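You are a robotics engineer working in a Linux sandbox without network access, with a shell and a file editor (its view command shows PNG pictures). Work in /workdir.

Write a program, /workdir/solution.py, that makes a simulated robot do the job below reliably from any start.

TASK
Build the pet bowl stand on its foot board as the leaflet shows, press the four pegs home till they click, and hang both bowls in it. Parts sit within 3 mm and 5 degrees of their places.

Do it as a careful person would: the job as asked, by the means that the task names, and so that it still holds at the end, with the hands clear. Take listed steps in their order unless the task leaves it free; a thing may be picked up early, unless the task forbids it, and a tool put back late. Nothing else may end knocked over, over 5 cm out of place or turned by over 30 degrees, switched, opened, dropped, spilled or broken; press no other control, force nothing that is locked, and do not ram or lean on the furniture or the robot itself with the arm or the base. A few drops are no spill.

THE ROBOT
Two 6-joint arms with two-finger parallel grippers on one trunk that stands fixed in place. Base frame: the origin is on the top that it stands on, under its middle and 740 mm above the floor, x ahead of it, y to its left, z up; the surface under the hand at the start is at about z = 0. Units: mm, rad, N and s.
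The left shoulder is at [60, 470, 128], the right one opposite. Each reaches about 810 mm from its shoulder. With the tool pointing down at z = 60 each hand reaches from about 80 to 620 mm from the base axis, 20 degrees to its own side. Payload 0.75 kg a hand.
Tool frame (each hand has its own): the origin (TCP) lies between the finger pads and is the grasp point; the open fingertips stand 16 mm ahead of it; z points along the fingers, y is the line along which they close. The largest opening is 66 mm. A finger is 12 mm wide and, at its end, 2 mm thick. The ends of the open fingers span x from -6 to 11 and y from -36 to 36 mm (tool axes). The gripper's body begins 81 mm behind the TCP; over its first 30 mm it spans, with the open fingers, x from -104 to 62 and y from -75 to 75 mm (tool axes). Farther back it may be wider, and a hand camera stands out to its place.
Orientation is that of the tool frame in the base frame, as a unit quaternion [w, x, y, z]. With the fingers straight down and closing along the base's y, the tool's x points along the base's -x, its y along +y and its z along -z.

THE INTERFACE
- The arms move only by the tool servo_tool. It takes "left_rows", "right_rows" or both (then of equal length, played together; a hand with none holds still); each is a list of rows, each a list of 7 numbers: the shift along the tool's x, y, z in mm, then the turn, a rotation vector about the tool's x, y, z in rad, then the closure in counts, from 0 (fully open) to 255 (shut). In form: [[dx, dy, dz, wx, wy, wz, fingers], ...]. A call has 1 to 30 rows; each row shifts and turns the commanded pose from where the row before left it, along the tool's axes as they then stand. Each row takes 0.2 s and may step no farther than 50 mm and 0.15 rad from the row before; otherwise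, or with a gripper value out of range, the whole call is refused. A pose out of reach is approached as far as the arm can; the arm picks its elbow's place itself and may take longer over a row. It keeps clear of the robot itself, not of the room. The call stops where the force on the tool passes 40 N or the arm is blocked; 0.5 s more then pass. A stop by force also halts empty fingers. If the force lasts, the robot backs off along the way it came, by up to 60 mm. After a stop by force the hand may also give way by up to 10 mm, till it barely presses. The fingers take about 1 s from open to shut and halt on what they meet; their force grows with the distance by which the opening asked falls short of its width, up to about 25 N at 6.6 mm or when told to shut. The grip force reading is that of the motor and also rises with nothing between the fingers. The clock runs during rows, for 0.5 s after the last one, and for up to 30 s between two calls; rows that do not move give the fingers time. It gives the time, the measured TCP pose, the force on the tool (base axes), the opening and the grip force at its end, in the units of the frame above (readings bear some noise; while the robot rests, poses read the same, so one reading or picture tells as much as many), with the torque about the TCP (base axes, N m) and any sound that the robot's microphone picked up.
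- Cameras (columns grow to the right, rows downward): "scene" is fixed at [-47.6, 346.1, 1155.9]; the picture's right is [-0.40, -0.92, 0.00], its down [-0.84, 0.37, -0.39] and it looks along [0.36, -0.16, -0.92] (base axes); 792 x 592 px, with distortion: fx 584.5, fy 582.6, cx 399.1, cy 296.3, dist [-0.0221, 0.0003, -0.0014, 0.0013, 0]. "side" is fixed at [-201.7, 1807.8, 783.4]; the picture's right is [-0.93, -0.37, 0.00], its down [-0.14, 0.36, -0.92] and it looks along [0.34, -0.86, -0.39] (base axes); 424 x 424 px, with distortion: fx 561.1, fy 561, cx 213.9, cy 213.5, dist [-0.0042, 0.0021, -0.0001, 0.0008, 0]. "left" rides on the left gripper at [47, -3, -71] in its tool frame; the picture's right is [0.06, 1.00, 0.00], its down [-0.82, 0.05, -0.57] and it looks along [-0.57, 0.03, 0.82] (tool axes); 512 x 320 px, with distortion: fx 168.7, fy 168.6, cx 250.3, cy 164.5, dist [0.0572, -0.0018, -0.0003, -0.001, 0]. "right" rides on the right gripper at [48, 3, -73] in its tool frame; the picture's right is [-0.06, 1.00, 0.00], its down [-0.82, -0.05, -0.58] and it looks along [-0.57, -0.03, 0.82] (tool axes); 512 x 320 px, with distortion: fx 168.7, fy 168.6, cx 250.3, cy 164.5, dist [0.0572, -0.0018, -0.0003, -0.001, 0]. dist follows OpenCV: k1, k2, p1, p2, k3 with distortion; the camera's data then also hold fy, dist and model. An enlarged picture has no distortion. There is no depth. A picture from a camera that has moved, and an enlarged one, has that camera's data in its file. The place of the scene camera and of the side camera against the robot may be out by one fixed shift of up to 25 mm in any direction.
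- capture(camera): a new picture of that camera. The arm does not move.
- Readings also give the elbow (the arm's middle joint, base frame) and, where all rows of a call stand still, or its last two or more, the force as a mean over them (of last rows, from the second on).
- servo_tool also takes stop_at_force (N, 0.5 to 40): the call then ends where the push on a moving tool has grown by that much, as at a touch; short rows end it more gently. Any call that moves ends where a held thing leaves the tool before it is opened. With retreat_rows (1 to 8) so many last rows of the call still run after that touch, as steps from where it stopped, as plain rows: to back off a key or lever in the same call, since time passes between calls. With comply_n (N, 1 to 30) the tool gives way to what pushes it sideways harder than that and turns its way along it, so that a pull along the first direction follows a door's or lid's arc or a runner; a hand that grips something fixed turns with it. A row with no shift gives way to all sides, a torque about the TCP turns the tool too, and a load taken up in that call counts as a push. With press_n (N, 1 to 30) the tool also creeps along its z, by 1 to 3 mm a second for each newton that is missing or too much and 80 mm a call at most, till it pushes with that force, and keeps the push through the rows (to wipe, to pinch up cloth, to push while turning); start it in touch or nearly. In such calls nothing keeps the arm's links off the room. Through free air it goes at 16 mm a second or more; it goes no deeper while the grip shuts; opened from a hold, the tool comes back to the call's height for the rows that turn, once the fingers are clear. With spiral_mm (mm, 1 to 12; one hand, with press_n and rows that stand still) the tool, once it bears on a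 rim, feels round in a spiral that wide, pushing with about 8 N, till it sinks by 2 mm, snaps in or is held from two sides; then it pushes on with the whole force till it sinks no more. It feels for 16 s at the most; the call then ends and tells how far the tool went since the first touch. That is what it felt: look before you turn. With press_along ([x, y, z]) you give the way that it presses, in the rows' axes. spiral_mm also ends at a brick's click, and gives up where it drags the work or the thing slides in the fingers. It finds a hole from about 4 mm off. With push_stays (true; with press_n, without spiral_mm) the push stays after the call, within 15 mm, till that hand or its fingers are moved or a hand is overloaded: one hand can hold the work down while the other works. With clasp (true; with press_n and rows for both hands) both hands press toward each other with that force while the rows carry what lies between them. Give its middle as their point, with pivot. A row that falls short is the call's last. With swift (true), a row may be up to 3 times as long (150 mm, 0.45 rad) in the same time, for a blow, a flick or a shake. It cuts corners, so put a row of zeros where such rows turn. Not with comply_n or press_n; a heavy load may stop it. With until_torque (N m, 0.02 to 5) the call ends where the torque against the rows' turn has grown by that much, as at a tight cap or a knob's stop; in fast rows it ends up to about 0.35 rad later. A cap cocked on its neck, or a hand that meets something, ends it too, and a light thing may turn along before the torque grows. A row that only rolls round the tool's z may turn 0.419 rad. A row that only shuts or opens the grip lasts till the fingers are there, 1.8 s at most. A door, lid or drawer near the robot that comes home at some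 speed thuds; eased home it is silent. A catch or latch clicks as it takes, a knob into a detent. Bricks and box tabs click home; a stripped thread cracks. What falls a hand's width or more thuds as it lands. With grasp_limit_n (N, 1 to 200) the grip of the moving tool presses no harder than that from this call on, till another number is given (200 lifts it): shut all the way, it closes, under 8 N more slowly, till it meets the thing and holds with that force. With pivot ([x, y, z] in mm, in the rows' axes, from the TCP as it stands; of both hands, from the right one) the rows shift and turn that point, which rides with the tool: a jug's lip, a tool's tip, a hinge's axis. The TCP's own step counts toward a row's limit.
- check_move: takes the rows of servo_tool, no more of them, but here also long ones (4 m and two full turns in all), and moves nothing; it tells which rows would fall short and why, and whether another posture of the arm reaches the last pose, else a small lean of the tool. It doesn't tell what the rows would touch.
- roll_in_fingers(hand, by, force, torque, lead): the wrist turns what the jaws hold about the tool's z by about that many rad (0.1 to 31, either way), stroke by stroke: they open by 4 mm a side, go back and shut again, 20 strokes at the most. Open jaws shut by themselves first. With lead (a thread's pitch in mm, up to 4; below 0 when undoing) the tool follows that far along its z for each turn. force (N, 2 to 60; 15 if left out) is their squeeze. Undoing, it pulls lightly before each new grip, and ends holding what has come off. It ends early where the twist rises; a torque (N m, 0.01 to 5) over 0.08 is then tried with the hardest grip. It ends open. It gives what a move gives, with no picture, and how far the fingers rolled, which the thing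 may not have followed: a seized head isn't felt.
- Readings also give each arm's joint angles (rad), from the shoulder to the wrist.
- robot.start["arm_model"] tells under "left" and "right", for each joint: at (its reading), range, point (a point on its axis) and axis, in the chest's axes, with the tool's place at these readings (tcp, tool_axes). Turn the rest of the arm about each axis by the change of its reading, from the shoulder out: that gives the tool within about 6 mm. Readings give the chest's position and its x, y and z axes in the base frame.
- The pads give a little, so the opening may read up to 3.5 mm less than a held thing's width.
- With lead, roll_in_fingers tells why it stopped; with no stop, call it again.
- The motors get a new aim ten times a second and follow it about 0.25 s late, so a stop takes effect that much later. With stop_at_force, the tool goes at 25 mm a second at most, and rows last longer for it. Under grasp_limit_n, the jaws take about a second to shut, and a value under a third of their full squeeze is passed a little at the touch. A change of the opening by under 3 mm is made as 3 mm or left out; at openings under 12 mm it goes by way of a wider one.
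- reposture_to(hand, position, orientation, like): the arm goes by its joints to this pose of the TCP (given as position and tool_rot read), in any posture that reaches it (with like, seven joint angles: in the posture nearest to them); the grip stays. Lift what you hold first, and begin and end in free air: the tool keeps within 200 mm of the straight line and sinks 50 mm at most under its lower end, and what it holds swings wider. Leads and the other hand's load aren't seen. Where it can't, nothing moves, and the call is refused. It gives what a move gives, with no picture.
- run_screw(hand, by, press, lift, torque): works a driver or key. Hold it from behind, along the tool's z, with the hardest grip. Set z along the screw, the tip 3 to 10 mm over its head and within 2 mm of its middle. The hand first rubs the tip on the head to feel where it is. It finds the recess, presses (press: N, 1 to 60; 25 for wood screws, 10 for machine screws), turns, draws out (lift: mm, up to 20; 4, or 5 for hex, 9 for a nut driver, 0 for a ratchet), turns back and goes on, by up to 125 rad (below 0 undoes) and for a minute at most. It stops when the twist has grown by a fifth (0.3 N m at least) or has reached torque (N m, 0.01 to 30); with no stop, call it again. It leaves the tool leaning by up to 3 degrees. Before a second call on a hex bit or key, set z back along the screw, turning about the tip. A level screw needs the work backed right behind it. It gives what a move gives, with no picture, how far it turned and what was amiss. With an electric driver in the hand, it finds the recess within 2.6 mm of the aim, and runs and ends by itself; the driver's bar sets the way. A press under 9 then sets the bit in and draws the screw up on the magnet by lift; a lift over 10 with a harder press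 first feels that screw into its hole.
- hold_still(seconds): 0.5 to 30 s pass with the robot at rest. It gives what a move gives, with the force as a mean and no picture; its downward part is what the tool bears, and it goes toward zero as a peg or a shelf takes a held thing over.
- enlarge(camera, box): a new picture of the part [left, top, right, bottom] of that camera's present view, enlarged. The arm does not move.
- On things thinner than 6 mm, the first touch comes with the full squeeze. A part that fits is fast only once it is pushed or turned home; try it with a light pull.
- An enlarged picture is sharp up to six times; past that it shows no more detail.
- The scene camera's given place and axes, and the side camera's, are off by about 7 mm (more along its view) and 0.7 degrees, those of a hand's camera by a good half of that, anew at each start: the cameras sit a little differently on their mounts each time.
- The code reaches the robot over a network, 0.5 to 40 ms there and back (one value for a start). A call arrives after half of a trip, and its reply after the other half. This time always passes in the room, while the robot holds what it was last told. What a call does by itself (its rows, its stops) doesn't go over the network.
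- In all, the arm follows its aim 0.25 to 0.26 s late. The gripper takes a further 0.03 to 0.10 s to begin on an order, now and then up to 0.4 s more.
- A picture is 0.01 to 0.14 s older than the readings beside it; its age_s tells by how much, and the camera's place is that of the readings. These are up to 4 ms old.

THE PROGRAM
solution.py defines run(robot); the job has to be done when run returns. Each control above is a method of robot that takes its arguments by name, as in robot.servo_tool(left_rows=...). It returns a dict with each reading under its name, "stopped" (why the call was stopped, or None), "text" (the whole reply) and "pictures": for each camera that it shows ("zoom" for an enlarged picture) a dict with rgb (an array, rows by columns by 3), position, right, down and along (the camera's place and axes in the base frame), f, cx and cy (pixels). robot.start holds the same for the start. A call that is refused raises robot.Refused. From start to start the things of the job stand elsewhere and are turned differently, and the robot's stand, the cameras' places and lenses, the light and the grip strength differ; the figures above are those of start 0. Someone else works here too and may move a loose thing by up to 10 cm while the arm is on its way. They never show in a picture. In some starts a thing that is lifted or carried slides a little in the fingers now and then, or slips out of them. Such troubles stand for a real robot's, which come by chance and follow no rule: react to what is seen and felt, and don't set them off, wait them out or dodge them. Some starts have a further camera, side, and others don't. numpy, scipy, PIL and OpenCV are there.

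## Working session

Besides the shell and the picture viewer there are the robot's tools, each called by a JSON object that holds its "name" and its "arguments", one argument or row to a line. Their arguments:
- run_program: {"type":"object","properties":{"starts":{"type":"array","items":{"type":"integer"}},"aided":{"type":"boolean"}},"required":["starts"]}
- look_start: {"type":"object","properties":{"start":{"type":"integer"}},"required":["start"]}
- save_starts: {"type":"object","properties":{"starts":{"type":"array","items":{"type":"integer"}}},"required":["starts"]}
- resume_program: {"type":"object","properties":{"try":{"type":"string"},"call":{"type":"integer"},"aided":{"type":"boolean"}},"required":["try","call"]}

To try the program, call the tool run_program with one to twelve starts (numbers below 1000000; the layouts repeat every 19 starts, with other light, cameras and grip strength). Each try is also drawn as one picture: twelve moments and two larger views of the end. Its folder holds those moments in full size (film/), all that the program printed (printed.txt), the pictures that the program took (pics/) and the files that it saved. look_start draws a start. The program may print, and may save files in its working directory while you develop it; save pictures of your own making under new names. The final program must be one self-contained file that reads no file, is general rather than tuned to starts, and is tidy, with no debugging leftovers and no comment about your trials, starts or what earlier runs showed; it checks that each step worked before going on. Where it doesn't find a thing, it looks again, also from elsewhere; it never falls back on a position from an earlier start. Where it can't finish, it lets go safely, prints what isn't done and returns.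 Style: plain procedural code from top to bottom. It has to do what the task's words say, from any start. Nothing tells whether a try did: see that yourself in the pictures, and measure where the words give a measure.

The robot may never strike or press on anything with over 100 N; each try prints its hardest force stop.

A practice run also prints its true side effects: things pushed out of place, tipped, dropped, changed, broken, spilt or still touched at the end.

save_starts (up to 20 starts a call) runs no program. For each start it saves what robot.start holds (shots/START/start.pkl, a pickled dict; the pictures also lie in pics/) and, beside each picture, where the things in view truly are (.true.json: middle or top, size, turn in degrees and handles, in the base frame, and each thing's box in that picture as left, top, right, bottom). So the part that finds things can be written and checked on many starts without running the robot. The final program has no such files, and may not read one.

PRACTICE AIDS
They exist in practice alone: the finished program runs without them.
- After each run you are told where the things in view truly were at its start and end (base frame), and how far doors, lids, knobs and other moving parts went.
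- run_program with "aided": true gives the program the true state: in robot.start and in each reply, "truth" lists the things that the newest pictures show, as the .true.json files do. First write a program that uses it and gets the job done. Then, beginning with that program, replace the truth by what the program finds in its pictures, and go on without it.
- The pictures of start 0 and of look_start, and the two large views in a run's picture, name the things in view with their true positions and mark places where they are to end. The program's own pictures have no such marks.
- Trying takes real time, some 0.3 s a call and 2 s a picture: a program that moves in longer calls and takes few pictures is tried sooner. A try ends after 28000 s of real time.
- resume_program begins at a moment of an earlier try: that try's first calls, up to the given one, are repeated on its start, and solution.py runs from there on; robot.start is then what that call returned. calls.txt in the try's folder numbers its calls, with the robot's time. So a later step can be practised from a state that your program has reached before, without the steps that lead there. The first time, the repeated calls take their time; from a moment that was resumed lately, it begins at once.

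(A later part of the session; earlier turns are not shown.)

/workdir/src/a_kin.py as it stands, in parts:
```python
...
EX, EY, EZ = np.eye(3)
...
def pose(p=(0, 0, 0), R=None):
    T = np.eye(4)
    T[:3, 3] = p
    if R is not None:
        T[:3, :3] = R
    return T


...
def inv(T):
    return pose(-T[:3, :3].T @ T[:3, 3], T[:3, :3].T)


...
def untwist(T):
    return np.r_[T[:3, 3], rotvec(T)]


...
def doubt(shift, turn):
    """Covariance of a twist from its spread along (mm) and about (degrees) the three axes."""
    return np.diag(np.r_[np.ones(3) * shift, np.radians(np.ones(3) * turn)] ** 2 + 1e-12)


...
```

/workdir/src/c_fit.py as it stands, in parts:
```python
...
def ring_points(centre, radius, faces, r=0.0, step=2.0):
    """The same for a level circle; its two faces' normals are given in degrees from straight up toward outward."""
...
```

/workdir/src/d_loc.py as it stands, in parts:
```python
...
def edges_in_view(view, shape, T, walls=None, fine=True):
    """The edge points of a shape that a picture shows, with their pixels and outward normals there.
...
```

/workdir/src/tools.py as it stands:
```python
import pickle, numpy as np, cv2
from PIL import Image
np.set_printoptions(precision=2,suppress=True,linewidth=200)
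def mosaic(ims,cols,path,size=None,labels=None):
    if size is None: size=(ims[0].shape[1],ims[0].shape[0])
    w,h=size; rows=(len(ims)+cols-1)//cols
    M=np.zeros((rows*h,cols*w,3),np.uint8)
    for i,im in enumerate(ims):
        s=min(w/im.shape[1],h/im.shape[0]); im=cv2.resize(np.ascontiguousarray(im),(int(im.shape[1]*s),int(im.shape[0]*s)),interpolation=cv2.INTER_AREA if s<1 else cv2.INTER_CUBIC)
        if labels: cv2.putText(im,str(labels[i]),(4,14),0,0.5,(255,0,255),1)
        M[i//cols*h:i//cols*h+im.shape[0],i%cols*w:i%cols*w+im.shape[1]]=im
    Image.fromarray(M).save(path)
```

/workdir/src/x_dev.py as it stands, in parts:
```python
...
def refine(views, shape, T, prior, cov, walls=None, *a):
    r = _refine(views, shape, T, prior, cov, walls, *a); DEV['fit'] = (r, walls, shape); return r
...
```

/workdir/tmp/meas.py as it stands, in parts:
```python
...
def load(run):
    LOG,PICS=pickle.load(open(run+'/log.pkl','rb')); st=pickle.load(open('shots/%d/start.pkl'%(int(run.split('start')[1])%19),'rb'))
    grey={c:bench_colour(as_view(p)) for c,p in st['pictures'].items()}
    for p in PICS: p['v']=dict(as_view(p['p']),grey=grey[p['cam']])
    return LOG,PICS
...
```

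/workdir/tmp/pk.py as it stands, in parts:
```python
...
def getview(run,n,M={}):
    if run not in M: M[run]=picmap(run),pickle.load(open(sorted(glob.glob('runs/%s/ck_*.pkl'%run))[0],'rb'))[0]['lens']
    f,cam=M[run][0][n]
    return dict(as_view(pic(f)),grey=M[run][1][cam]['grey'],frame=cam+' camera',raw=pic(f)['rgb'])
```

```bash
cd /workdir && ls runs | tail -8 && cat tmp/lg.sh tmp/mos.py tmp/crop.py tmp/pk.py && tmp/lg.sh 027_start9 613 700 "obs|slid|settle"
```

```text
023_start9
024_start0
024_start2
024_start7
024_start9
025_start9
026_start9
027_start9
#!/bin/bash
# tmp/lg.sh run [from to [more]]
awk -v a=${2:-0} -v b=${3:-99999} '$1>=a && $1<=b' runs/$1/dbg.txt | grep -E "STEP|REPLY|dip|bear|feel|turned|lined| out |letgo|inspect|press|-> [a-z]|NO PLAN|LOST|Error|survey|${4:-XXX}" | sed -e "s/np.float64//; s/'//g; s/  */ /g" | cut -c1-150
import cv2,numpy as np,sys,glob
run=sys.argv[1]; ns=sys.argv[2:]; ims=[]
for n in ns:
    f=glob.glob(f'runs/{run}/dbg/{int(n):03d}.jpg') or glob.glob(f'runs/{run}/pics/{int(n):03d}_*.png'); im=cv2.imread(f[0])
    W,H=(960,600) if len(ns)<=4 else (640,400)
    k=min(W/im.shape[1],H/im.shape[0]); im=cv2.resize(im,None,fx=k,fy=k,interpolation=cv2.INTER_AREA); o=np.zeros((H,W,3),np.uint8); o[:im.shape[0],:im.shape[1]]=im[:H,:W]
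    cv2.putText(o,n,(5,22),0,.7,(0,255,0),2); ims.append(o)
c=2 if len(ns)<=4 else 3
while len(ims)%c: ims.append(ims[0]*0)
cv2.imwrite('tmp/o.png',np.vstack([np.hstack(ims[i:i+c]) for i in range(0,len(ims),c)]))
import cv2,numpy as np,sys,glob
run=sys.argv[1]; x0,y0,x1,y1=map(int,sys.argv[2].split(',')); ims=[]
ns=sys.argv[3:]
for n in ns:
    f=glob.glob(f'runs/{run}/dbg/{int(n):03d}.jpg'); im=cv2.imread(f[0])[y0:y1,x0:x1]
    k=min(1900/min(len(ns),4)/im.shape[1],500/im.shape[0]); im=cv2.resize(im,None,fx=k,fy=k,interpolation=cv2.INTER_CUBIC); cv2.putText(im,n,(5,22),0,.7,(0,255,0),2); ims.append(im)
c=min(len(ns),4)
while len(ims)%c: ims.append(ims[0]*0)
cv2.imwrite('tmp/o.png',np.vstack([np.hstack(ims[i:i+c]) for i in range(0,len(ims),c)]))
exec(open('tmp/meas.py').read())
import pickle,copy
def picmap(run):
    """call number -> picture path"""
    calls=pickle.load(open('runs/%s/calls.pkl'%run,'rb')); fs=sorted(glob.glob('runs/%s/pics/*.json'%run),key=lambda f:int(f.split('/')[-1].split('_')[0]))
    J=[(f,json.load(open(f))) for f in fs]; out={}; j=0
    for n,(k,kw,r) in enumerate(calls,1):
        if k in('capture','enlarge'):
            p=list(r['pictures'].values())[0]
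            for i in range(j,len(J)):
                d=J[i][1]
                if abs(d['f']-p['f'])<.2 and abs(d['cx']-p['cx'])<.2 and np.abs(np.array(d['position'])-p['position']).max()<.11: out[n]=(J[i][0][:-5]+'.png',kw['camera']); j=i+1; break
    return out
def getview(run,n,M={}):
    if run not in M: M[run]=picmap(run),pickle.load(open(sorted(glob.glob('runs/%s/ck_*.pkl'%run))[0],'rb'))[0]['lens']
    f,cam=M[run][0][n]
    return dict(as_view(pic(f)),grey=M[run][1][cam]['grey'],frame=cam+' camera',raw=pic(f)['rgb'])
613 651 STEP pick left peg 1 46 [(left, 0)] 0.0 cpu 0
616 659 obs left peg 1 True 0.86 [ 1.6 -0.2 -1.3 -0.6 -1.2 -0. ] prior [0.9 0.9 0.8 1.3 1.3 1. ]
616 659 obs left holder True 0.99 [-0.2 -0.1 2.3 -0.2 0.1 -0. ] prior [0.5 0.5 0.7 0.2 0.2 0.2]
616 659 obs left peg 2 True 0.72 [ 0.3 -0.4 -0.5 -0.7 -2.1 -0.2] prior [0.6 0.5 0.5 1.3 1.3 1. ]
617 660 slide left . 0.4 -> None 
618 660 obs left peg 1 False 0.55 [ 0.2 0.1 -0.4 -0.5 -0.1 -0. ] prior [0.5 0.5 0.6 1.1 1.1 1. ]
618 660 obs left peg 1 True 0.84 [ 0.8 -1.1 -4.2 0.2 0.6 8.4] prior [12. 12. 2.1 2.3 2.3 8.1]
618 660 obs left holder True 1.00 [-0.2 -0.1 0.4 -0. 0. -0.1] prior [0.4 0.4 0.4 0.2 0.2 0.2]
618 660 obs left peg 2 False 0.50 [-0.1 -0.2 -0.2 -0.5 -0.4 -0.1] prior [0.4 0.4 0.5 1. 1.1 1. ]
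619 662 slide left . 0.1 -> None 
620 662 obs left peg 1 True 0.88 [ 0.1 0.3 -1.2 0.9 0.1 0.8] prior [0.7 0.8 0.9 1.8 1.5 5. ]
620 662 obs left holder True 0.72 [-0.1 0. 0.2 0. 0. -0. ] prior [0.4 0.4 0.4 0.2 0.2 0.2]
620 662 obs left peg 2 False 0.42 [-0.3 -0.1 -0.2 0.1 -0.1 0.1] prior [0.4 0.4 0.5 1. 1.1 1. ]
621 664 settle True 1 [-0.4 1.5 -3. 0.9 0.5 0.8] -> [ 0.6 1.1 -0.2 0.7 0.2 0.8]
623 666 slide left . 0.3 -> None 
624 666 obs left peg 1 True 0.74 [ 1.1 -0.8 -1.5 1. 0.3 0. ] prior [1.5 1.5 1.9 2.4 2.4 1.2]
624 666 obs left holder True 0.74 [ 0.2 0.3 -0.6 -0.1 -0.1 0.3] prior [0.5 0.5 0.5 0.2 0.2 0.2]
624 666 STEP place left 13 44.3 [(left, 13)] 0.0 cpu 0
626 669 obs left peg 1 True 0.95 [ 0.4 0. -0.7 -0.1 0.2 -0. ] prior [1.7 0.2 1.6 0.5 2.2 1.3]
626 669 obs left holder False 0.56 [-0. -0.3 0.3 -0.1 -0. -0. ] prior [1.2 1. 0.9 0.2 0.2 0.2]
628 674 obs left top True 0.93 [-1.3 -0.3 -0.2 0.1 0.1 -0.1] prior [1.1 1.2 1. 0.3 0.2 0.4]
628 674 obs left peg 1 True 0.95 [ 0.3 0. -0.6 0.1 -0.5 0. ] prior [0.3 0.1 0.6 0.4 0.8 1.3]
629 674 obs scene top True 0.99 [ 0.5 0.2 -0. 0. 0. 0.1] prior [0.6 0.6 0.3 0.2 0.1 0.2]
630 674 obs right board False 0.09 [-0. -0.4 -0.4 -0.1 -0. 0.1] prior [1.5 1.3 1.1 0.2 0.2 0.3]
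630 674 obs right top True 0.93 [-0.2 -1.2 -0.1 0. 0.2 0.1] prior [1.2 0.9 1.1 0.3 0.2 0.2]
630 674 obs right peg 1 False 0.43 [-0.6 1. 0.3 0. -0.1 0.1] prior [0.5 0.6 0.8 0.4 0.6 1.3]
630 674 obs right long rail 1 True 1.00 [-0.1 0.7 0.2 0.1 0.1 -0.1] prior [0.6 0.7 0.4 0.6 0.1 0.2]
631 676 slide left . 0.1 -> None 
632 676 obs right top True 0.99 [-0.5 0.7 0.3 0.2 -0.2 0. ] prior [0.3 0.4 0.3 0.2 0.1 0.1]
632 676 obs right peg 1 False 0.31 [-1.2 1.2 0.8 0.1 0. 0. ] prior [0.5 0.5 0.7 0.4 0.6 1.3]
633 676 obs left top True 0.95 [ 0.1 -0.1 -0.5 0. 0. -0. ] prior [0.3 0.4 0.5 0.2 0.2 0.1]
633 676 obs left peg 1 True 0.71 [ 0.1 0.1 -0.4 0.2 0. -0. ] prior [0.3 0.1 0.5 0.4 0.6 1.3]
634 676 obs scene top True 0.98 [ 0. 0.1 -0.1 0. 0. 0. ] prior [0.2 0.2 0.2 0.1 0.1 0.1]
636 678 settle True 2 [-0.3 2. -2.9 -0.4 -0.5 0.1] -> [-0. 0.4 1.1 -0.7 -1.1 -0.2]
637 678 obs right top True 0.98 [-0.2 0. 0.1 0. -0.1 -0. ] prior [0.3 0.3 0.3 0.1 0.1 0.1]
637 678 obs right peg 1 False 0.32 [-0.9 0.9 0.5 0.1 0.1 0. ] prior [0.5 0.4 0.7 0.4 0.6 1.3]
638 678 obs left top True 0.98 [ 0. 0. -0.2 -0. 0.1 0.1] prior [0.3 0.3 0.4 0.2 0.1 0.1]
638 678 obs left peg 1 True 0.79 [-0.1 -0. 0.3 -0. -0.2 -0. ] prior [0.3 0.1 0.5 0.4 0.6 1.3]
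638 678 settle True 0 [ 0. 0.5 0.7 -0.8 -1. -0.2] -> [ 0. 0.5 0.7 -0.8 -1. -0.2]
638 678 lined 0 tilt 1 [[-0.2 -0.5 32.8]] [0.5 0.6 0.2]
639 680 dip 7.3 [[-0.9 -0.0 24.2]] [1.6 1.2 0.2] F [-3.5, 3.2, 3.0]
640 680 obs right top True 1.00 [-0.2 0.1 -0. -0. -0.1 -0.1] prior [0.2 0.2 0.2 0.1 0.1 0.1]
640 680 obs right peg 1 False 0.57 [-0.8 0.7 4. -0.3 1. 0.1] prior [1.6 0.4 0.9 0.4 4. 1.3]
641 680 obs left top True 0.95 [-0.2 0.2 -0.3 0.1 -0. -0.1] prior [0.3 0.3 0.5 0.2 0.1 0.1]
641 680 obs left peg 1 True 0.75 [ 0.2 -0. -0.1 0. -0.5 0. ] prior [1.5 0.1 0.8 0.4 4. 1.3]
641 680 out [0] 0 [[-0.6 -0.1 24.2]] [1.6 1. 0.2]
642 682 slide left . 0.1 -> None 
642 682 slid [[-0.0 -1.0 24.6]] [-0.9 -0.3 -0.1] F [3.2, -1.6, 10.5]
643 682 obs right top True 0.99 [-0.3 0.2 0.3 0.1 -0. -0.1] prior [0.3 0.2 0.3 0.1 0.1 0.1]
643 682 obs right peg 1 False 0.63 [-2. 0.5 3.5 -0.1 5.1 0. ] prior [1.8 0.4 1. 0.4 5.2 1.3]
644 682 obs left top True 0.95 [ 0.1 -0.1 0.2 0. 0. -0. ] prior [0.3 0.3 0.4 0.1 0.1 0.1]
644 682 obs left peg 1 True 0.79 [ 0.2 0. -0.2 0.1 -0.4 0. ] prior [1.7 0.2 0.9 0.4 5.2 1.3]
644 682 out [0] 0 [[0.2 -1.0 24.4]] [-0.9 -0.7 -0.1]
645 683 slide left . 0.1 -> None 
645 683 slid [[0.4 -1.4 23.7]] [-1.1 -0.4 -0. ] F [-3.0, 2.8, 13.8]
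646 683 obs right top True 1.00 [-0.1 0.1 0.2 0. -0. -0. ] prior [0.2 0.2 0.2 0.1 0.1 0.1]
646 683 obs right peg 1 False 0.64 [-1.7 0.6 5.3 -0.2 1.9 0.1] prior [1.9 0.4 1.1 0.4 5.8 1.4]
647 683 obs left top True 0.95 [ 0. -0.1 -0.4 0. 0. -0. ] prior [0.2 0.2 0.3 0.1 0.1 0.1]
647 683 obs left peg 1 True 0.79 [ 0.2 -0. -0.1 0.1 -0.4 0. ] prior [1.8 0.2 1. 0.4 5.8 1.4]
647 683 out [0] 0 [[0.7 -1.3 23.8]] [-1.1 -0.7 -0. ]
648 685 slide left . 0.1 -> None 
648 685 slid [[-0.6 -1.2 33.9]] [0.1 0.2 0. ] F [-5.0, 5.0, -3.3]
649 685 obs right top True 0.98 [-0.2 -0. 0.2 -0. -0.1 -0. ] prior [1. 1. 0.2 0.1 0.1 0.3]
649 685 obs right peg 1 False 0.60 [-0.6 1.6 4.9 0.3 1. 0. ] prior [1.3 0.8 1.1 0.4 4.7 1.4]
650 685 obs left top True 0.97 [-0.2 -0.1 0.2 0. 0. -0.1] prior [0.9 1. 0.9 0.2 0.2 0.3]
650 685 obs left peg 1 True 0.77 [-0.1 0.1 -0.2 0.1 0.7 -0. ] prior [1.1 0.1 0.7 0.3 4.7 1.4]
651 685 obs scene top True 0.99 [ 0.2 -0.1 -0.1 0. 0. 0.1] prior [0.3 0.4 0.3 0.1 0.1 0.1]
653 687 settle True 2 [ 0.3 1.1 -0.2 -0.3 -1.2 -0.1] -> [ 0.2 0.3 -0.8 -0.3 -1.3 -0.3]
654 687 obs right top True 0.99 [-0.1 -0.1 0.1 -0. -0.1 0. ] prior [0.2 0.2 0.2 0.1 0.1 0.1]
654 687 obs right peg 1 False 0.31 [-1.3 0.9 0.7 0. 0.9 0. ] prior [0.5 0.4 0.7 0.4 1.2 1.4]
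655 687 obs left top True 0.97 [ 0.3 -0. 0. -0.1 0.1 0.1] prior [0.2 0.3 0.4 0.2 0.2 0.1]
655 687 obs left peg 1 True 0.83 [-0.1 -0. 0.5 -0. -0.5 0. ] prior [0.4 0.1 0.6 0.3 1.2 1.4]
655 687 settle True 0 [ 0.5 0.5 -1.1 -0.4 -1. -0.3] -> [ 0.5 0.5 -1.1 -0.4 -1. -0.3]
655 687 lined 0 tilt 0 [[-0.6 -0.3 34.6]] [0.2 0.6 0.3]
656 688 dip 9.1 [[-0.9 0.2 24.2]] [1.5 1.4 0.3] F [-3.4, 4.0, 2.3]
657 688 obs right top True 0.97 [-0.1 -0. -0.1 -0. -0. -0. ] prior [0.2 0.2 0.2 0.1 0.1 0.1]
657 688 obs right peg 1 False 0.60 [-1.6 0.4 3.7 -0.1 6. -0. ] prior [1.6 0.4 0.9 0.4 4.1 1.4]
658 688 obs left top True 0.95 [-0.4 -0.2 -0.1 0. -0. -0. ] prior [0.3 0.4 0.5 0.2 0.1 0.1]
658 688 obs left peg 1 True 0.79 [ 0. -0. -0. 0. -0.1 -0. ] prior [1.5 0.1 0.8 0.3 4.1 1.4]
658 688 out [0] 0 [[-0.6 0.3 24.2]] [1.5 1.5 0.3]
659 690 slide left . 0.1 -> None 
659 690 slid [[-0.1 -0.8 24.5]] [-1.1 -0.6 -0. ] F [4.3, -3.2, 8.8]
660 690 obs right top True 1.00 [-0.1 -0. -0. 0.1 -0. -0. ] prior [0.2 0.2 0.2 0.1 0.1 0.1]
660 690 obs right peg 1 False 0.60 [-2. 0.4 3.7 -0.1 5.7 0. ] prior [1.8 0.4 1. 0.4 5.2 1.4]
661 690 obs left top True 0.95 [ 0.1 0.1 0.1 0.1 -0. -0.1] prior [0.3 0.3 0.4 0.1 0.1 0.1]
661 690 obs left peg 1 True 0.71 [ 0.3 -0. -0.2 0. -0.7 0. ] prior [1.7 0.2 0.9 0.3 5.2 1.4]
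661 690 out [0] 0 [[0.2 -0.7 24.3]] [-1.1 -1. 0. ]
662 692 slide left . 0.1 -> None 
662 692 slid [[0.8 -1.3 23.8]] [-1.1 -0.6 0.2] F [-3.6, 4.6, 12.3]
663 692 obs right top True 1.00 [ 0. -0.1 -0.1 -0. 0. -0.1] prior [0.2 0.2 0.2 0.1 0.1 0.1]
663 692 obs right peg 1 False 0.60 [-2.4 0.4 4.1 -0.1 7.6 0. ] prior [1.9 0.4 1.1 0.4 5.9 1.5]
664 692 obs left top True 0.95 [-0. -0.2 -0.1 0. 0.1 0. ] prior [0.2 0.3 0.3 0.1 0.1 0.1]
664 692 obs left peg 1 True 0.71 [ 0.2 -0. 0.1 0.1 -0.6 0. ] prior [1.8 0.2 1. 0.3 5.9 1.5]
664 692 out [0] 0 [[1.0 -1.2 24.0]] [-1.1 -0.9 0.2]
665 693 slide left . 0.1 -> None 
665 693 slid [[-0.9 -1.8 34.6]] [-0.1 0.5 0.2] F [-5.4, 5.5, -3.7]
666 693 obs right top True 0.99 [ 0.1 -0.1 0.2 -0. 0. -0. ] prior [1. 1. 0.2 0.1 0.1 0.3]
666 693 obs right peg 1 False 0.58 [-0.8 1.6 4.6 0.4 2.9 0. ] prior [1.3 0.8 1.1 0.4 4.9 1.5]
667 693 obs left top True 0.96 [-0.1 0.1 -0. 0.1 -0.1 -0. ] prior [0.9 1. 0.9 0.2 0.2 0.3]
667 693 obs left peg 1 True 0.82 [-0.5 0.1 -0. 0.3 2.8 -0. ] prior [1.1 0.2 0.7 0.3 4.9 1.5]
668 693 obs scene top True 0.99 [-0. -0.1 -0. 0. 0. 0.1] prior [0.3 0.4 0.3 0.1 0.1 0.1]
673 698 settle True 5 [ 2.1 1.6 -1. 0.4 -3.3 -0.3] -> [ 0.1 -0.4 -0.8 0.3 -0. -0.2]
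674 698 obs right top True 0.99 [ 0.1 -0.1 0.2 -0. 0. -0. ] prior [0.2 0.2 0.2 0.1 0.1 0.1]
674 698 obs right peg 1 False 0.35 [-1.2 1. 0.7 0.1 0.7 0. ] prior [0.6 0.5 0.8 0.4 0.9 1.5]
675 698 obs left top True 0.95 [ 0.2 0.1 0.2 -0.2 0.1 0. ] prior [0.4 0.5 0.6 0.2 0.2 0.1]
675 698 obs left peg 1 True 0.82 [-0. 0.1 0.6 0.2 -1.1 -0. ] prior [0.4 0.1 0.6 0.3 0.9 1.5]
675 698 settle True 0 [ 0. -0.4 -1. 0. 0.6 -0.2] -> [ 0. -0.4 -1. 0. 0.6 -0.2]
675 698 lined 0 tilt 3 [[0.1 -0.2 34.5]] [-0.6 -0.8 0.2]
676 700 dip 9.0 [[0.1 0.2 24.4]] [ 0.7 -0.1 0.3] F [-2.6, 2.3, 0.2]
677 700 obs right top True 0.98 [ 0.1 -0.2 -0.2 -0.1 0. -0.1] prior [0.2 0.2 0.2 0.1 0.1 0.1]
677 700 obs right peg 1 False 0.64 [-1.4 0.4 3.4 -0.1 5.6 -0. ] prior [1.6 0.4 0.9 0.4 4.1 1.5]
678 700 obs left top True 0.95 [-0.3 0. -0.2 0. 0. -0. ] prior [0.3 0.4 0.5 0.2 0.2 0.1]
678 700 obs left peg 1 True 0.82 [ 0.2 -0. -0.1 0.1 -1. 0. ] prior [1.5 0.1 0.8 0.3 4.1 1.5]
678 700 out [0] 0 [[0.7 0.2 24.4]] [ 0.7 -0.6 0.3]
679 702 slide left . 0.1 -> None 
679 702 slid [[2.0 -0.7 23.8]] [-0.9 -0.7 0.2] F [2.1, 0.0, 13.7]
680 702 obs right top True 1.00 [ 0.1 -0.2 -0.1 0. 0. -0.1] prior [0.2 0.2 0.2 0.1 0.1 0.1]
680 702 obs right peg 1 False 0.55 [-2. 0.6 4.5 -0.2 4.1 0. ] prior [1.8 0.4 1. 0.3 5.2 1.5]
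681 702 obs left top True 0.93 [-0.1 -0. -0. 0.2 0. -0. ] prior [0.2 0.3 0.4 0.1 0.1 0.1]
681 702 obs left peg 1 True 0.93 [ 0.4 -0.1 0. -0. -1.7 0. ] prior [1.7 0.2 0.9 0.3 5.2 1.5]
681 702 out [0] 0 [[2.7 -0.7 24.0]] [-1. -1.8 0.2]
682 703 slide left . 0.1 -> None 
682 703 slid [[0.5 0.4 35.5]] [-0. 0.2 -0.1] F [-5.8, 4.8, -3.4]
683 703 obs right top True 0.98 [-0. -0.2 0. -0. -0. -0. ] prior [1. 1. 0.2 0.1 0.1 0.3]
683 703 obs right peg 1 False 0.56 [-1.2 1.6 4.6 0.4 4.4 -0. ] prior [1.2 0.8 1. 0.4 4.1 1.5]
684 703 obs left top True 0.96 [-0.1 -0. 0.1 -0. -0. 0.1] prior [0.9 1. 1. 0.2 0.2 0.3]
684 703 obs left peg 1 True 0.84 [ 0.4 -0.1 -0.1 0. -1.4 0. ] prior [1. 0.1 0.7 0.3 4.1 1.5]
685 703 obs scene top True 0.99 [ 0. 0.1 -0.1 0. 0. 0. ] prior [0.3 0.3 0.3 0.1 0.1 0.1]
687 705 settle True 2 [-0.9 0.1 -1.9 -0.7 0.7 0.1] -> [-0.4 0.4 0.8 -1. 0.4 -0. ]
688 705 obs right top True 0.97 [ 0. -0.1 0.1 -0. 0. -0. ] prior [0.2 0.2 0.2 0.1 0.1 0.1]
688 705 obs right peg 1 False 0.30 [-2.5 1.2 0.6 0.1 6.2 -0. ] prior [0.6 0.4 0.7 0.3 2. 1.5]
689 705 obs left top True 0.95 [ 0.4 0.3 -0.2 0.1 0.1 0. ] prior [0.3 0.3 0.4 0.2 0.2 0.1]
689 705 obs left peg 1 True 0.83 [-0.7 0.1 0.8 0.2 1.8 0. ] prior [0.5 0.1 0.5 0.3 2. 1.5]
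692 708 settle True 3 [ 1. 0.9 0.1 -0.6 -1.1 -0.1] -> [-0.2 0.5 -0. -0.6 -1.1 -0.9]
692 708 lined 0 tilt 0 [[0.5 0.1 33.5]] [0.4 0.6 0.9]
693 709 dip 8.0 [[0.4 0.7 24.5]] [1.5 1.4 0.9] F [0.0, 0.5, 5.5]
694 709 obs right top True 0.97 [ 0. -0. -0.1 -0. 0. -0. ] prior [0.2 0.2 0.2 0.1 0.1 0.1]
694 709 obs right peg 1 False 0.53 [-1.7 0.6 4. -0.2 5.2 -0. ] prior [1.6 0.5 1. 0.3 4.1 1.6]
695 709 obs left top True 0.95 [-0.4 -0.1 -0. -0. -0. -0. ] prior [0.4 0.4 0.6 0.2 0.2 0.1]
695 709 obs left peg 1 True 0.89 [ 0. -0.1 -0.1 -0.1 -0. -0. ] prior [1.5 0.1 0.8 0.3 4.1 1.5]
695 709 out [0] 0 [[0.7 0.7 24.5]] [1.5 1.4 0.9]
696 711 slide left . 0.1 -> None 
696 711 slid [[1.6 -0.6 24.7]] [-1.1 -0.7 0.1] F [4.4, -2.4, 9.2]
697 711 obs right top True 1.00 [-0.1 -0.1 -0.1 -0. 0. 0. ] prior [0.2 0.2 0.2 0.1 0.1 0.1]
697 711 obs right peg 1 False 0.56 [-2.4 0.5 3.9 -0.2 5.4 0. ] prior [1.7 0.4 1. 0.3 5.2 1.6]
698 711 obs left top True 0.93 [ 0. -0.1 0.1 -0. 0. -0.1] prior [0.3 0.4 0.4 0.2 0.1 0.1]
698 711 obs left peg 1 True 0.92 [ 0.4 -0.1 -0.1 0. -1.6 0. ] prior [1.7 0.2 0.9 0.3 5.2 1.6]
698 711 out [0] 0 [[2.2 -0.5 24.6]] [-1.1 -1.7 0.2]
699 713 slide left . 0.1 -> None 
699 713 slid [[2.4 -1.3 23.9]] [-1. -0.6 0.1] F [-5.1, 7.7, 9.3]
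700 713 obs right top True 0.98 [-0. -0. -0. 0. -0. -0.] prior [0.2 0.2 0.2 0.1 0.1 0.1]
700 713 obs right peg 1 False 0.49 [-3.7 0.3 0.2 -0. 6.5 -0.1] prior [1.8 0.4 1.1 0.3 5.8 1.6]
```

```bash
cd /workdir && python3 tmp/mos.py 027_start9 637 638 640 620
```

```text
(no output)
```

View /workdir/tmp/o.png

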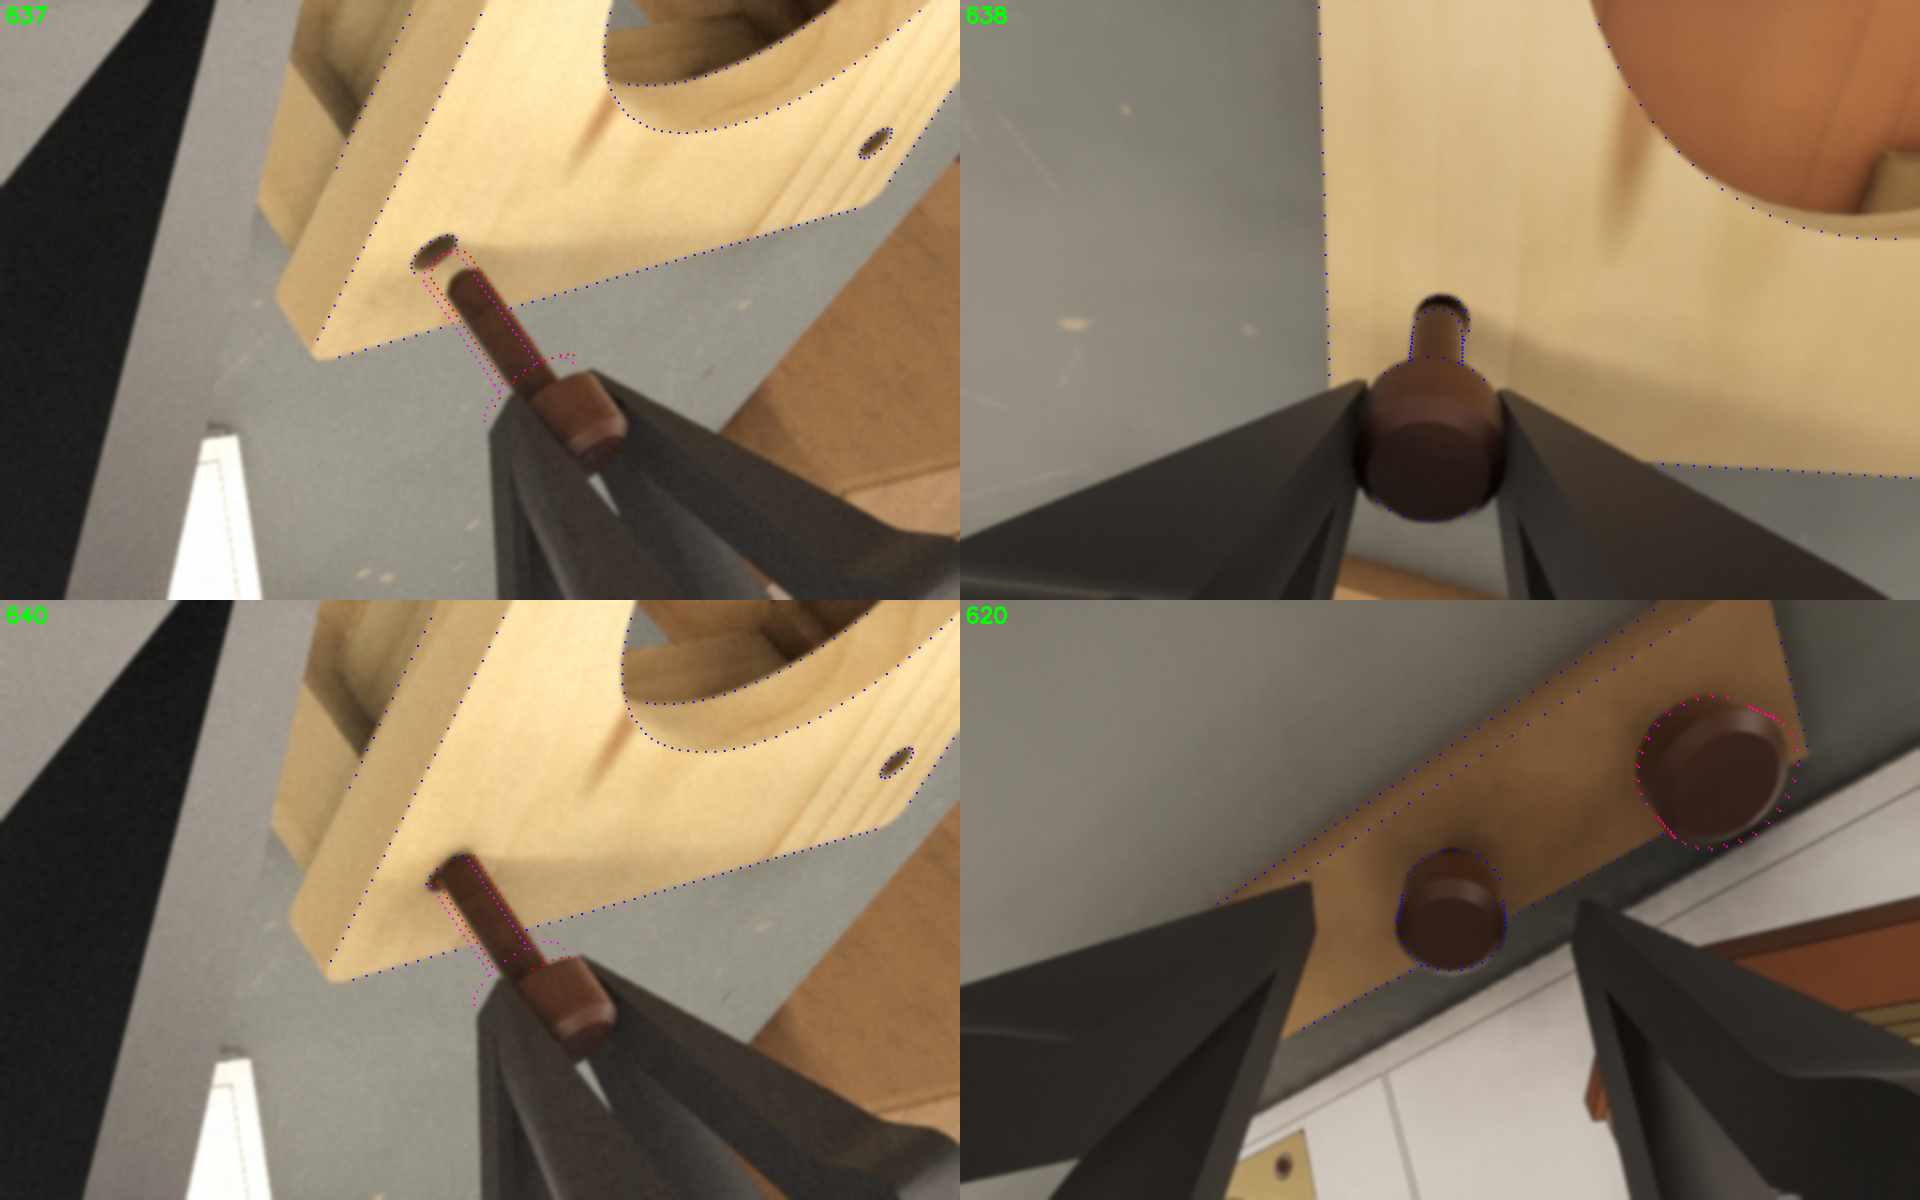

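```bash
cd /workdir && cat tmp/meas.py; cat > tmp/t.py <<'E'
exec(open('tmp/pk.py').read())
run='027_start9'
O=pickle.load(open('runs/%s/obs.pkl'%run,'rb'))
ims=[]
for n,(x0,y0,w,h) in ((637,(150,100,256,160)),(638,(130,130,256,160))):
    v=getview(run,n-613); im=v['raw']; print(im.shape, v['f'],v['c'])
    ims.append(cv2.resize(im[y0:y0+h,x0:x0+w],None,fx=5,fy=5,interpolation=cv2.INTER_CUBIC))
cv2.imwrite('tmp/o.png',np.vstack(ims)[...,::-1])
C=pickle.load(open('runs/%s/calls.pkl'%run,'rb'))
for n in range(620,628): print(n,C[n-614][0],C[n-614][2].get('left_gripper_width'))
import json
for f in sorted(glob.glob('shots/9/pics/*scene*.true.json')+glob.glob('shots/9/*.true.json'))[:1]:
    print([t for t in json.load(open(f)) if 'peg' in str(t)][:2])
E
python3 tmp/t.py
```

```text
import sys,time; sys.path.insert(0,'src')
import glob; exec(''.join(open(f).read() for f in sorted(glob.glob('src/[a-w]_*.py'))))
from tools import *
def draw(view,shape,T,k=1,im=None,walls=None):
    if im is None: im=cv2.resize(view['rgb'].astype(np.uint8),None,fx=k,fy=k,interpolation=cv2.INTER_CUBIC)
    P,N,O,uv,n,_=edges_in_view(view,shape,T,walls)
    for u,o in zip(uv,O):
        x,y=np.round((u+.5)*k-.5).astype(int); im[y:y+1,x:x+1]=(0,0,255) if o else (255,0,0)
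    return im
def board(a=145,b=65,m=8.8,L=170,W=85):
    return dict(block_shape([(-L,L,-W,W,0,24)],[(x-m,x+m,y-m,y+m,6,25) for x in(-a,a) for y in(-b,b)],0.5),material='board')
def report(view,shape,T,O_only=True,R=1.2):
    P,N,O,uv,n,_=edges_in_view(view,shape,T)
    C=inv(view['T'])@T
    sc=((pixels(view,apply(C,P+0.1*N))-uv)*n).sum(1)*10
    off,st=find_edges(view,shape['material'],uv,n,O,int(R*np.median(sc))+1)
    e=off[:,0]; w=st[:,0]
    E=shape['edges']; i=np.argmin(((P[:,None]-E[None,:,:3])**2).sum(2),1); D=E[i,3:6]; Q=E[i,:3]
    key=[(int(np.abs(d).argmax()),)+tuple(np.round(p*(np.abs(d)<.5),1))+(np.sign(p@np.abs(d)) if abs(p@np.abs(d))>40 and shape['material']=='board' and p[2]>1 and abs(p[0])<169 and abs(p[1])<84 else 0,) for p,d in zip(Q,D)]
    for k in sorted(set(key)):
        m=np.array([q==k for q in key])&(w>0.1)
        if m.sum()>=3 and (O[m].mean()>.5 or not O_only): print('  %s'%'xyz'[k[0]],np.round(Q[m].mean(0),1),'N',np.round(N[m].mean(0),1),'O' if O[m].mean()>.5 else '-',m.sum(),'off %.2f sd %.2f'%(np.median(e[m]/sc[m]),np.std(e[m]/sc[m])))
def load(run):
    LOG,PICS=pickle.load(open(run+'/log.pkl','rb')); st=pickle.load(open('shots/%d/start.pkl'%(int(run.split('start')[1])%19),'rb'))
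    grey={c:bench_colour(as_view(p)) for c,p in st['pictures'].items()}
    for p in PICS: p['v']=dict(as_view(p['p']),grey=grey[p['cam']])
    return LOG,PICS
import json
def pic(path):
    d=json.load(open(path[:-4]+'.json')); d['rgb']=np.array(Image.open(path).convert('RGB')); return d
(320, 512, 3) [1009.8 1009.8] [352.1 -36.2]
(320, 512, 3) [414.8 414.8] [263.2 276.9]
620 enlarge None
621 servo_tool 46.4
622 servo_tool 16.3
623 servo_tool 16.3
624 enlarge None
625 servo_tool 16.3
626 enlarge None
627 servo_tool 16.3
[]
```

View /workdir/tmp/o.png

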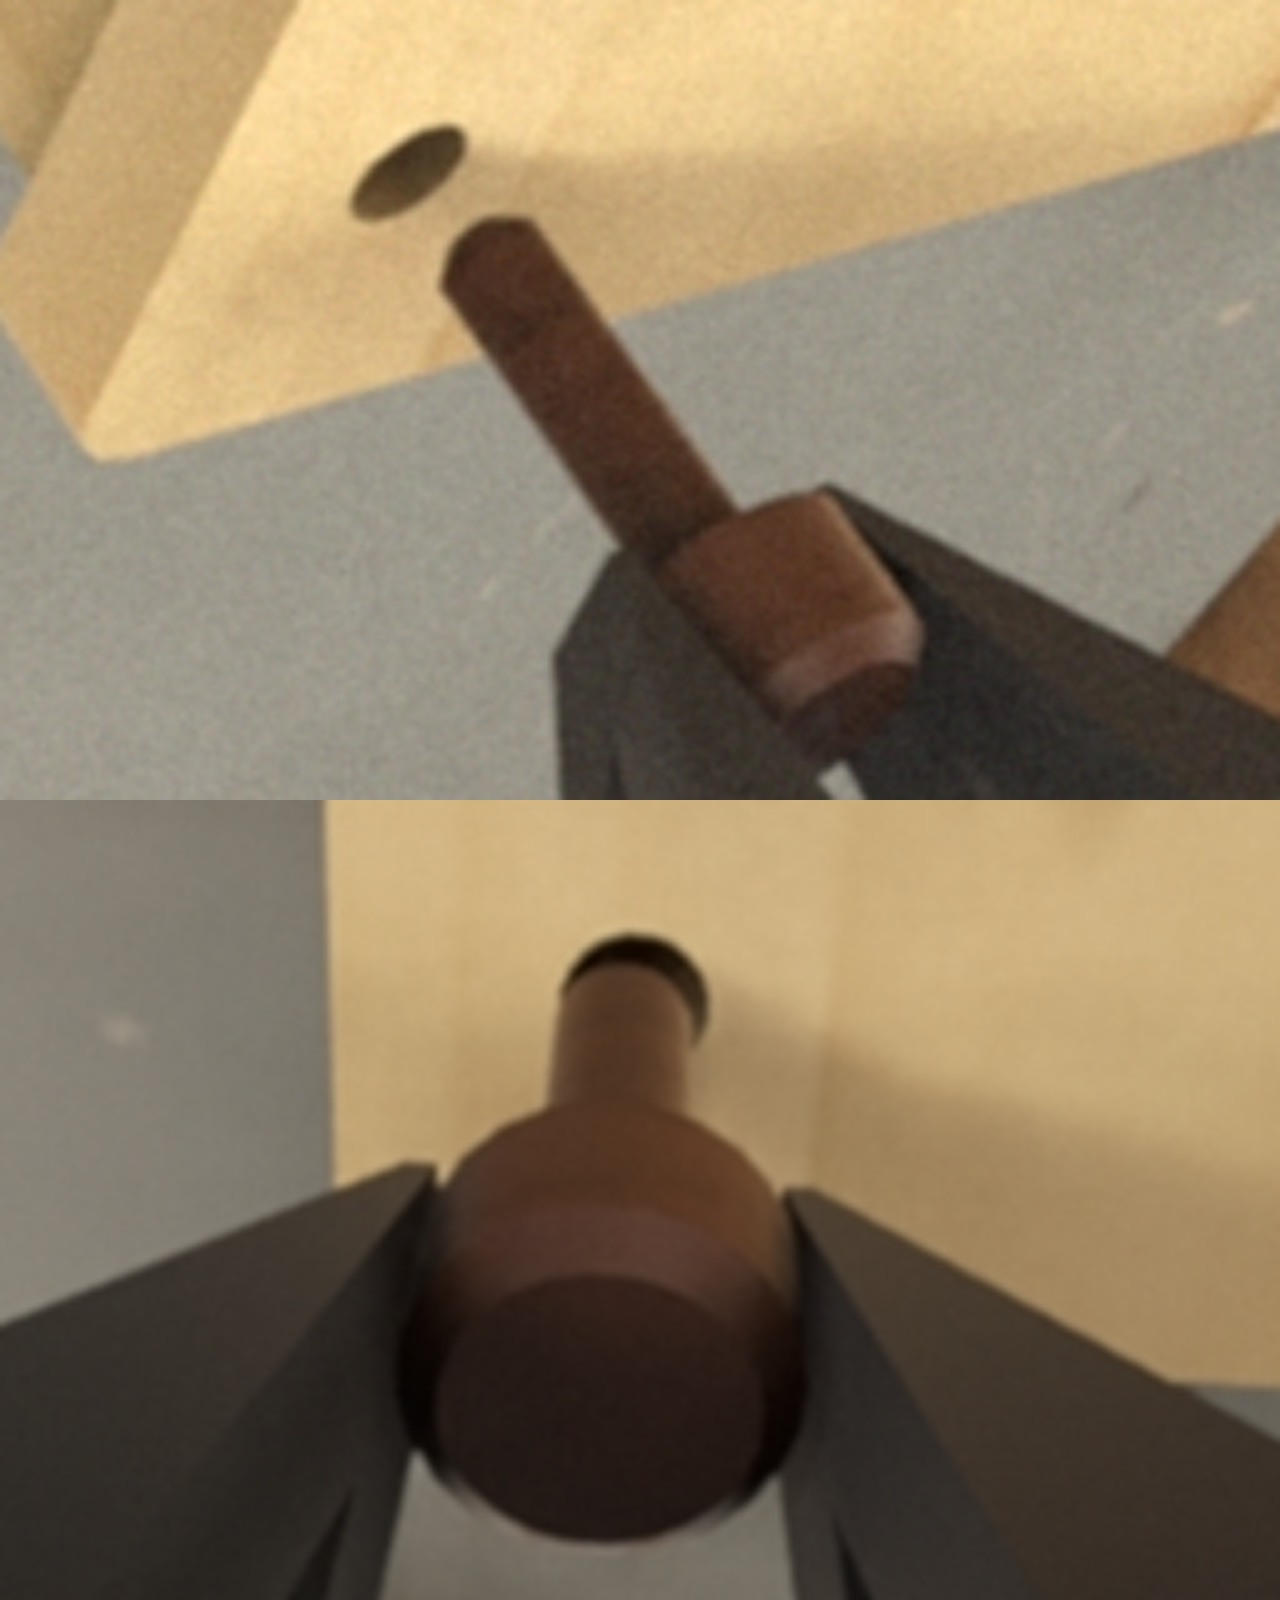

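```bash
cd /workdir && cat > tmp/t.py <<'E'
exec(open('tmp/pk.py').read())
np.set_printoptions(suppress=True,precision=2,linewidth=180)
run='027_start9'
O=pickle.load(open('runs/%s/obs.pkl'%run,'rb'))
def peg(rt=7,zc=19,rh=9,zu=9,rs=4,tr=2.8,tz=-19.3,zb=-21):
    rings = (21, rt, (0, 45), 0), (zc, rh, (45, 90), 0), (zu, rh, (180, 90), 0), (zb, tr, (180, 140), 0),(tz,rs,(140,90),0)
    rows = [row for z, radius, faces, r in rings for row in ring_points(EZ * z, radius, faces, r,1.5)]
    for radius, lo, hi in ((rh, zu+.7, zc), (rs, tz+.3, zu-.5)):
        rows += [np.r_[0, 0, z, way * EZ, np.zeros(6), radius] for z in np.arange(lo, hi, 1.3) for way in (1, -1)]
    return dict(edges=np.array(rows), boxes=[], holes=[], rods=[(rh-.4, zu+.2, zc-.2), (rs-.3, tz, zu+.2)],material='peg',half=(9,9,21))
def ob(n): return [o for o in O if o['n']==n and o['name'].startswith('peg')][0]
ims=[]
S=peg()
for a,b in ((637,638),(654,655),(674,675)):
    oa,obb=ob(a),ob(b); va=dict(getview(run,a-613),T=oa['V'],backdrop=None); vb=dict(getview(run,b-613),T=obb['V'],backdrop=None)
    T=oa['T']; cov=doubt(3,3); W=oa['walls']
    T0=T@pose((-1.5,1,4))
    U,post,sh=refine([va],S,T0,T0,cov,W,1.5); print('obs',untwist(inv(T)@U)*[1,1,1,57,57,57],sh)
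    U2,post,sh=refine([vb],S,U,U,cov,obb['walls'],1.0); print('own',untwist(inv(T)@U2)*[1,1,1,57,57,57],sh)
    U3,post,sh=refine([va,vb],S,U,U,cov,obb['walls'],1.0); print('both',untwist(inv(T)@U3)*[1,1,1,57,57,57],sh)
    if a==637:
      for v,(x0,y0) in ((va,(150,100)),(vb,(130,130))):
        im=cv2.resize(v['raw'][y0:y0+160,x0:x0+256],None,fx=5,fy=5,interpolation=cv2.INTER_CUBIC)
        r=edges_in_view(v,S,U3,None,False)
        for u,o in zip(r[3],r[2]):
            x,y=np.round((u-[x0,y0]+.5)*5-.5).astype(int); cv2.circle(im,(x,y),1,(0,255,0) if o else (0,150,255),-1)
        ims.append(im)
cv2.imwrite('tmp/o.png',np.vstack(ims)[...,::-1])
E
python3 tmp/t.py
```

```text
obs [-0.36  1.41  4.8   0.47 -0.21 -0.  ] 0.6
own [-1.84  0.06  2.36  0.71  3.93 -0.14] 0.8333333333333334
both [-2.1  -0.12  5.79  0.59 -0.99  0.02] 0.5128205128205128
obs [-0.74  1.44  4.74  0.38  0.52 -0.  ] 0.6
own [-2.17  0.02  2.45  0.62  3.92 -0.11] 0.9019607843137255
both [-3.2   0.18  5.95 -0.02  0.89 -0.04] 0.5084745762711864
obs [-0.52  1.55  4.37  1.   -0.13 -0.01] 0.6
own [-0.69  0.01  1.95  0.36 -1.76 -0.02] 0.851063829787234
both [-2.25 -0.07  5.32  1.36 -0.87 -0.01] 0.576271186440678
```

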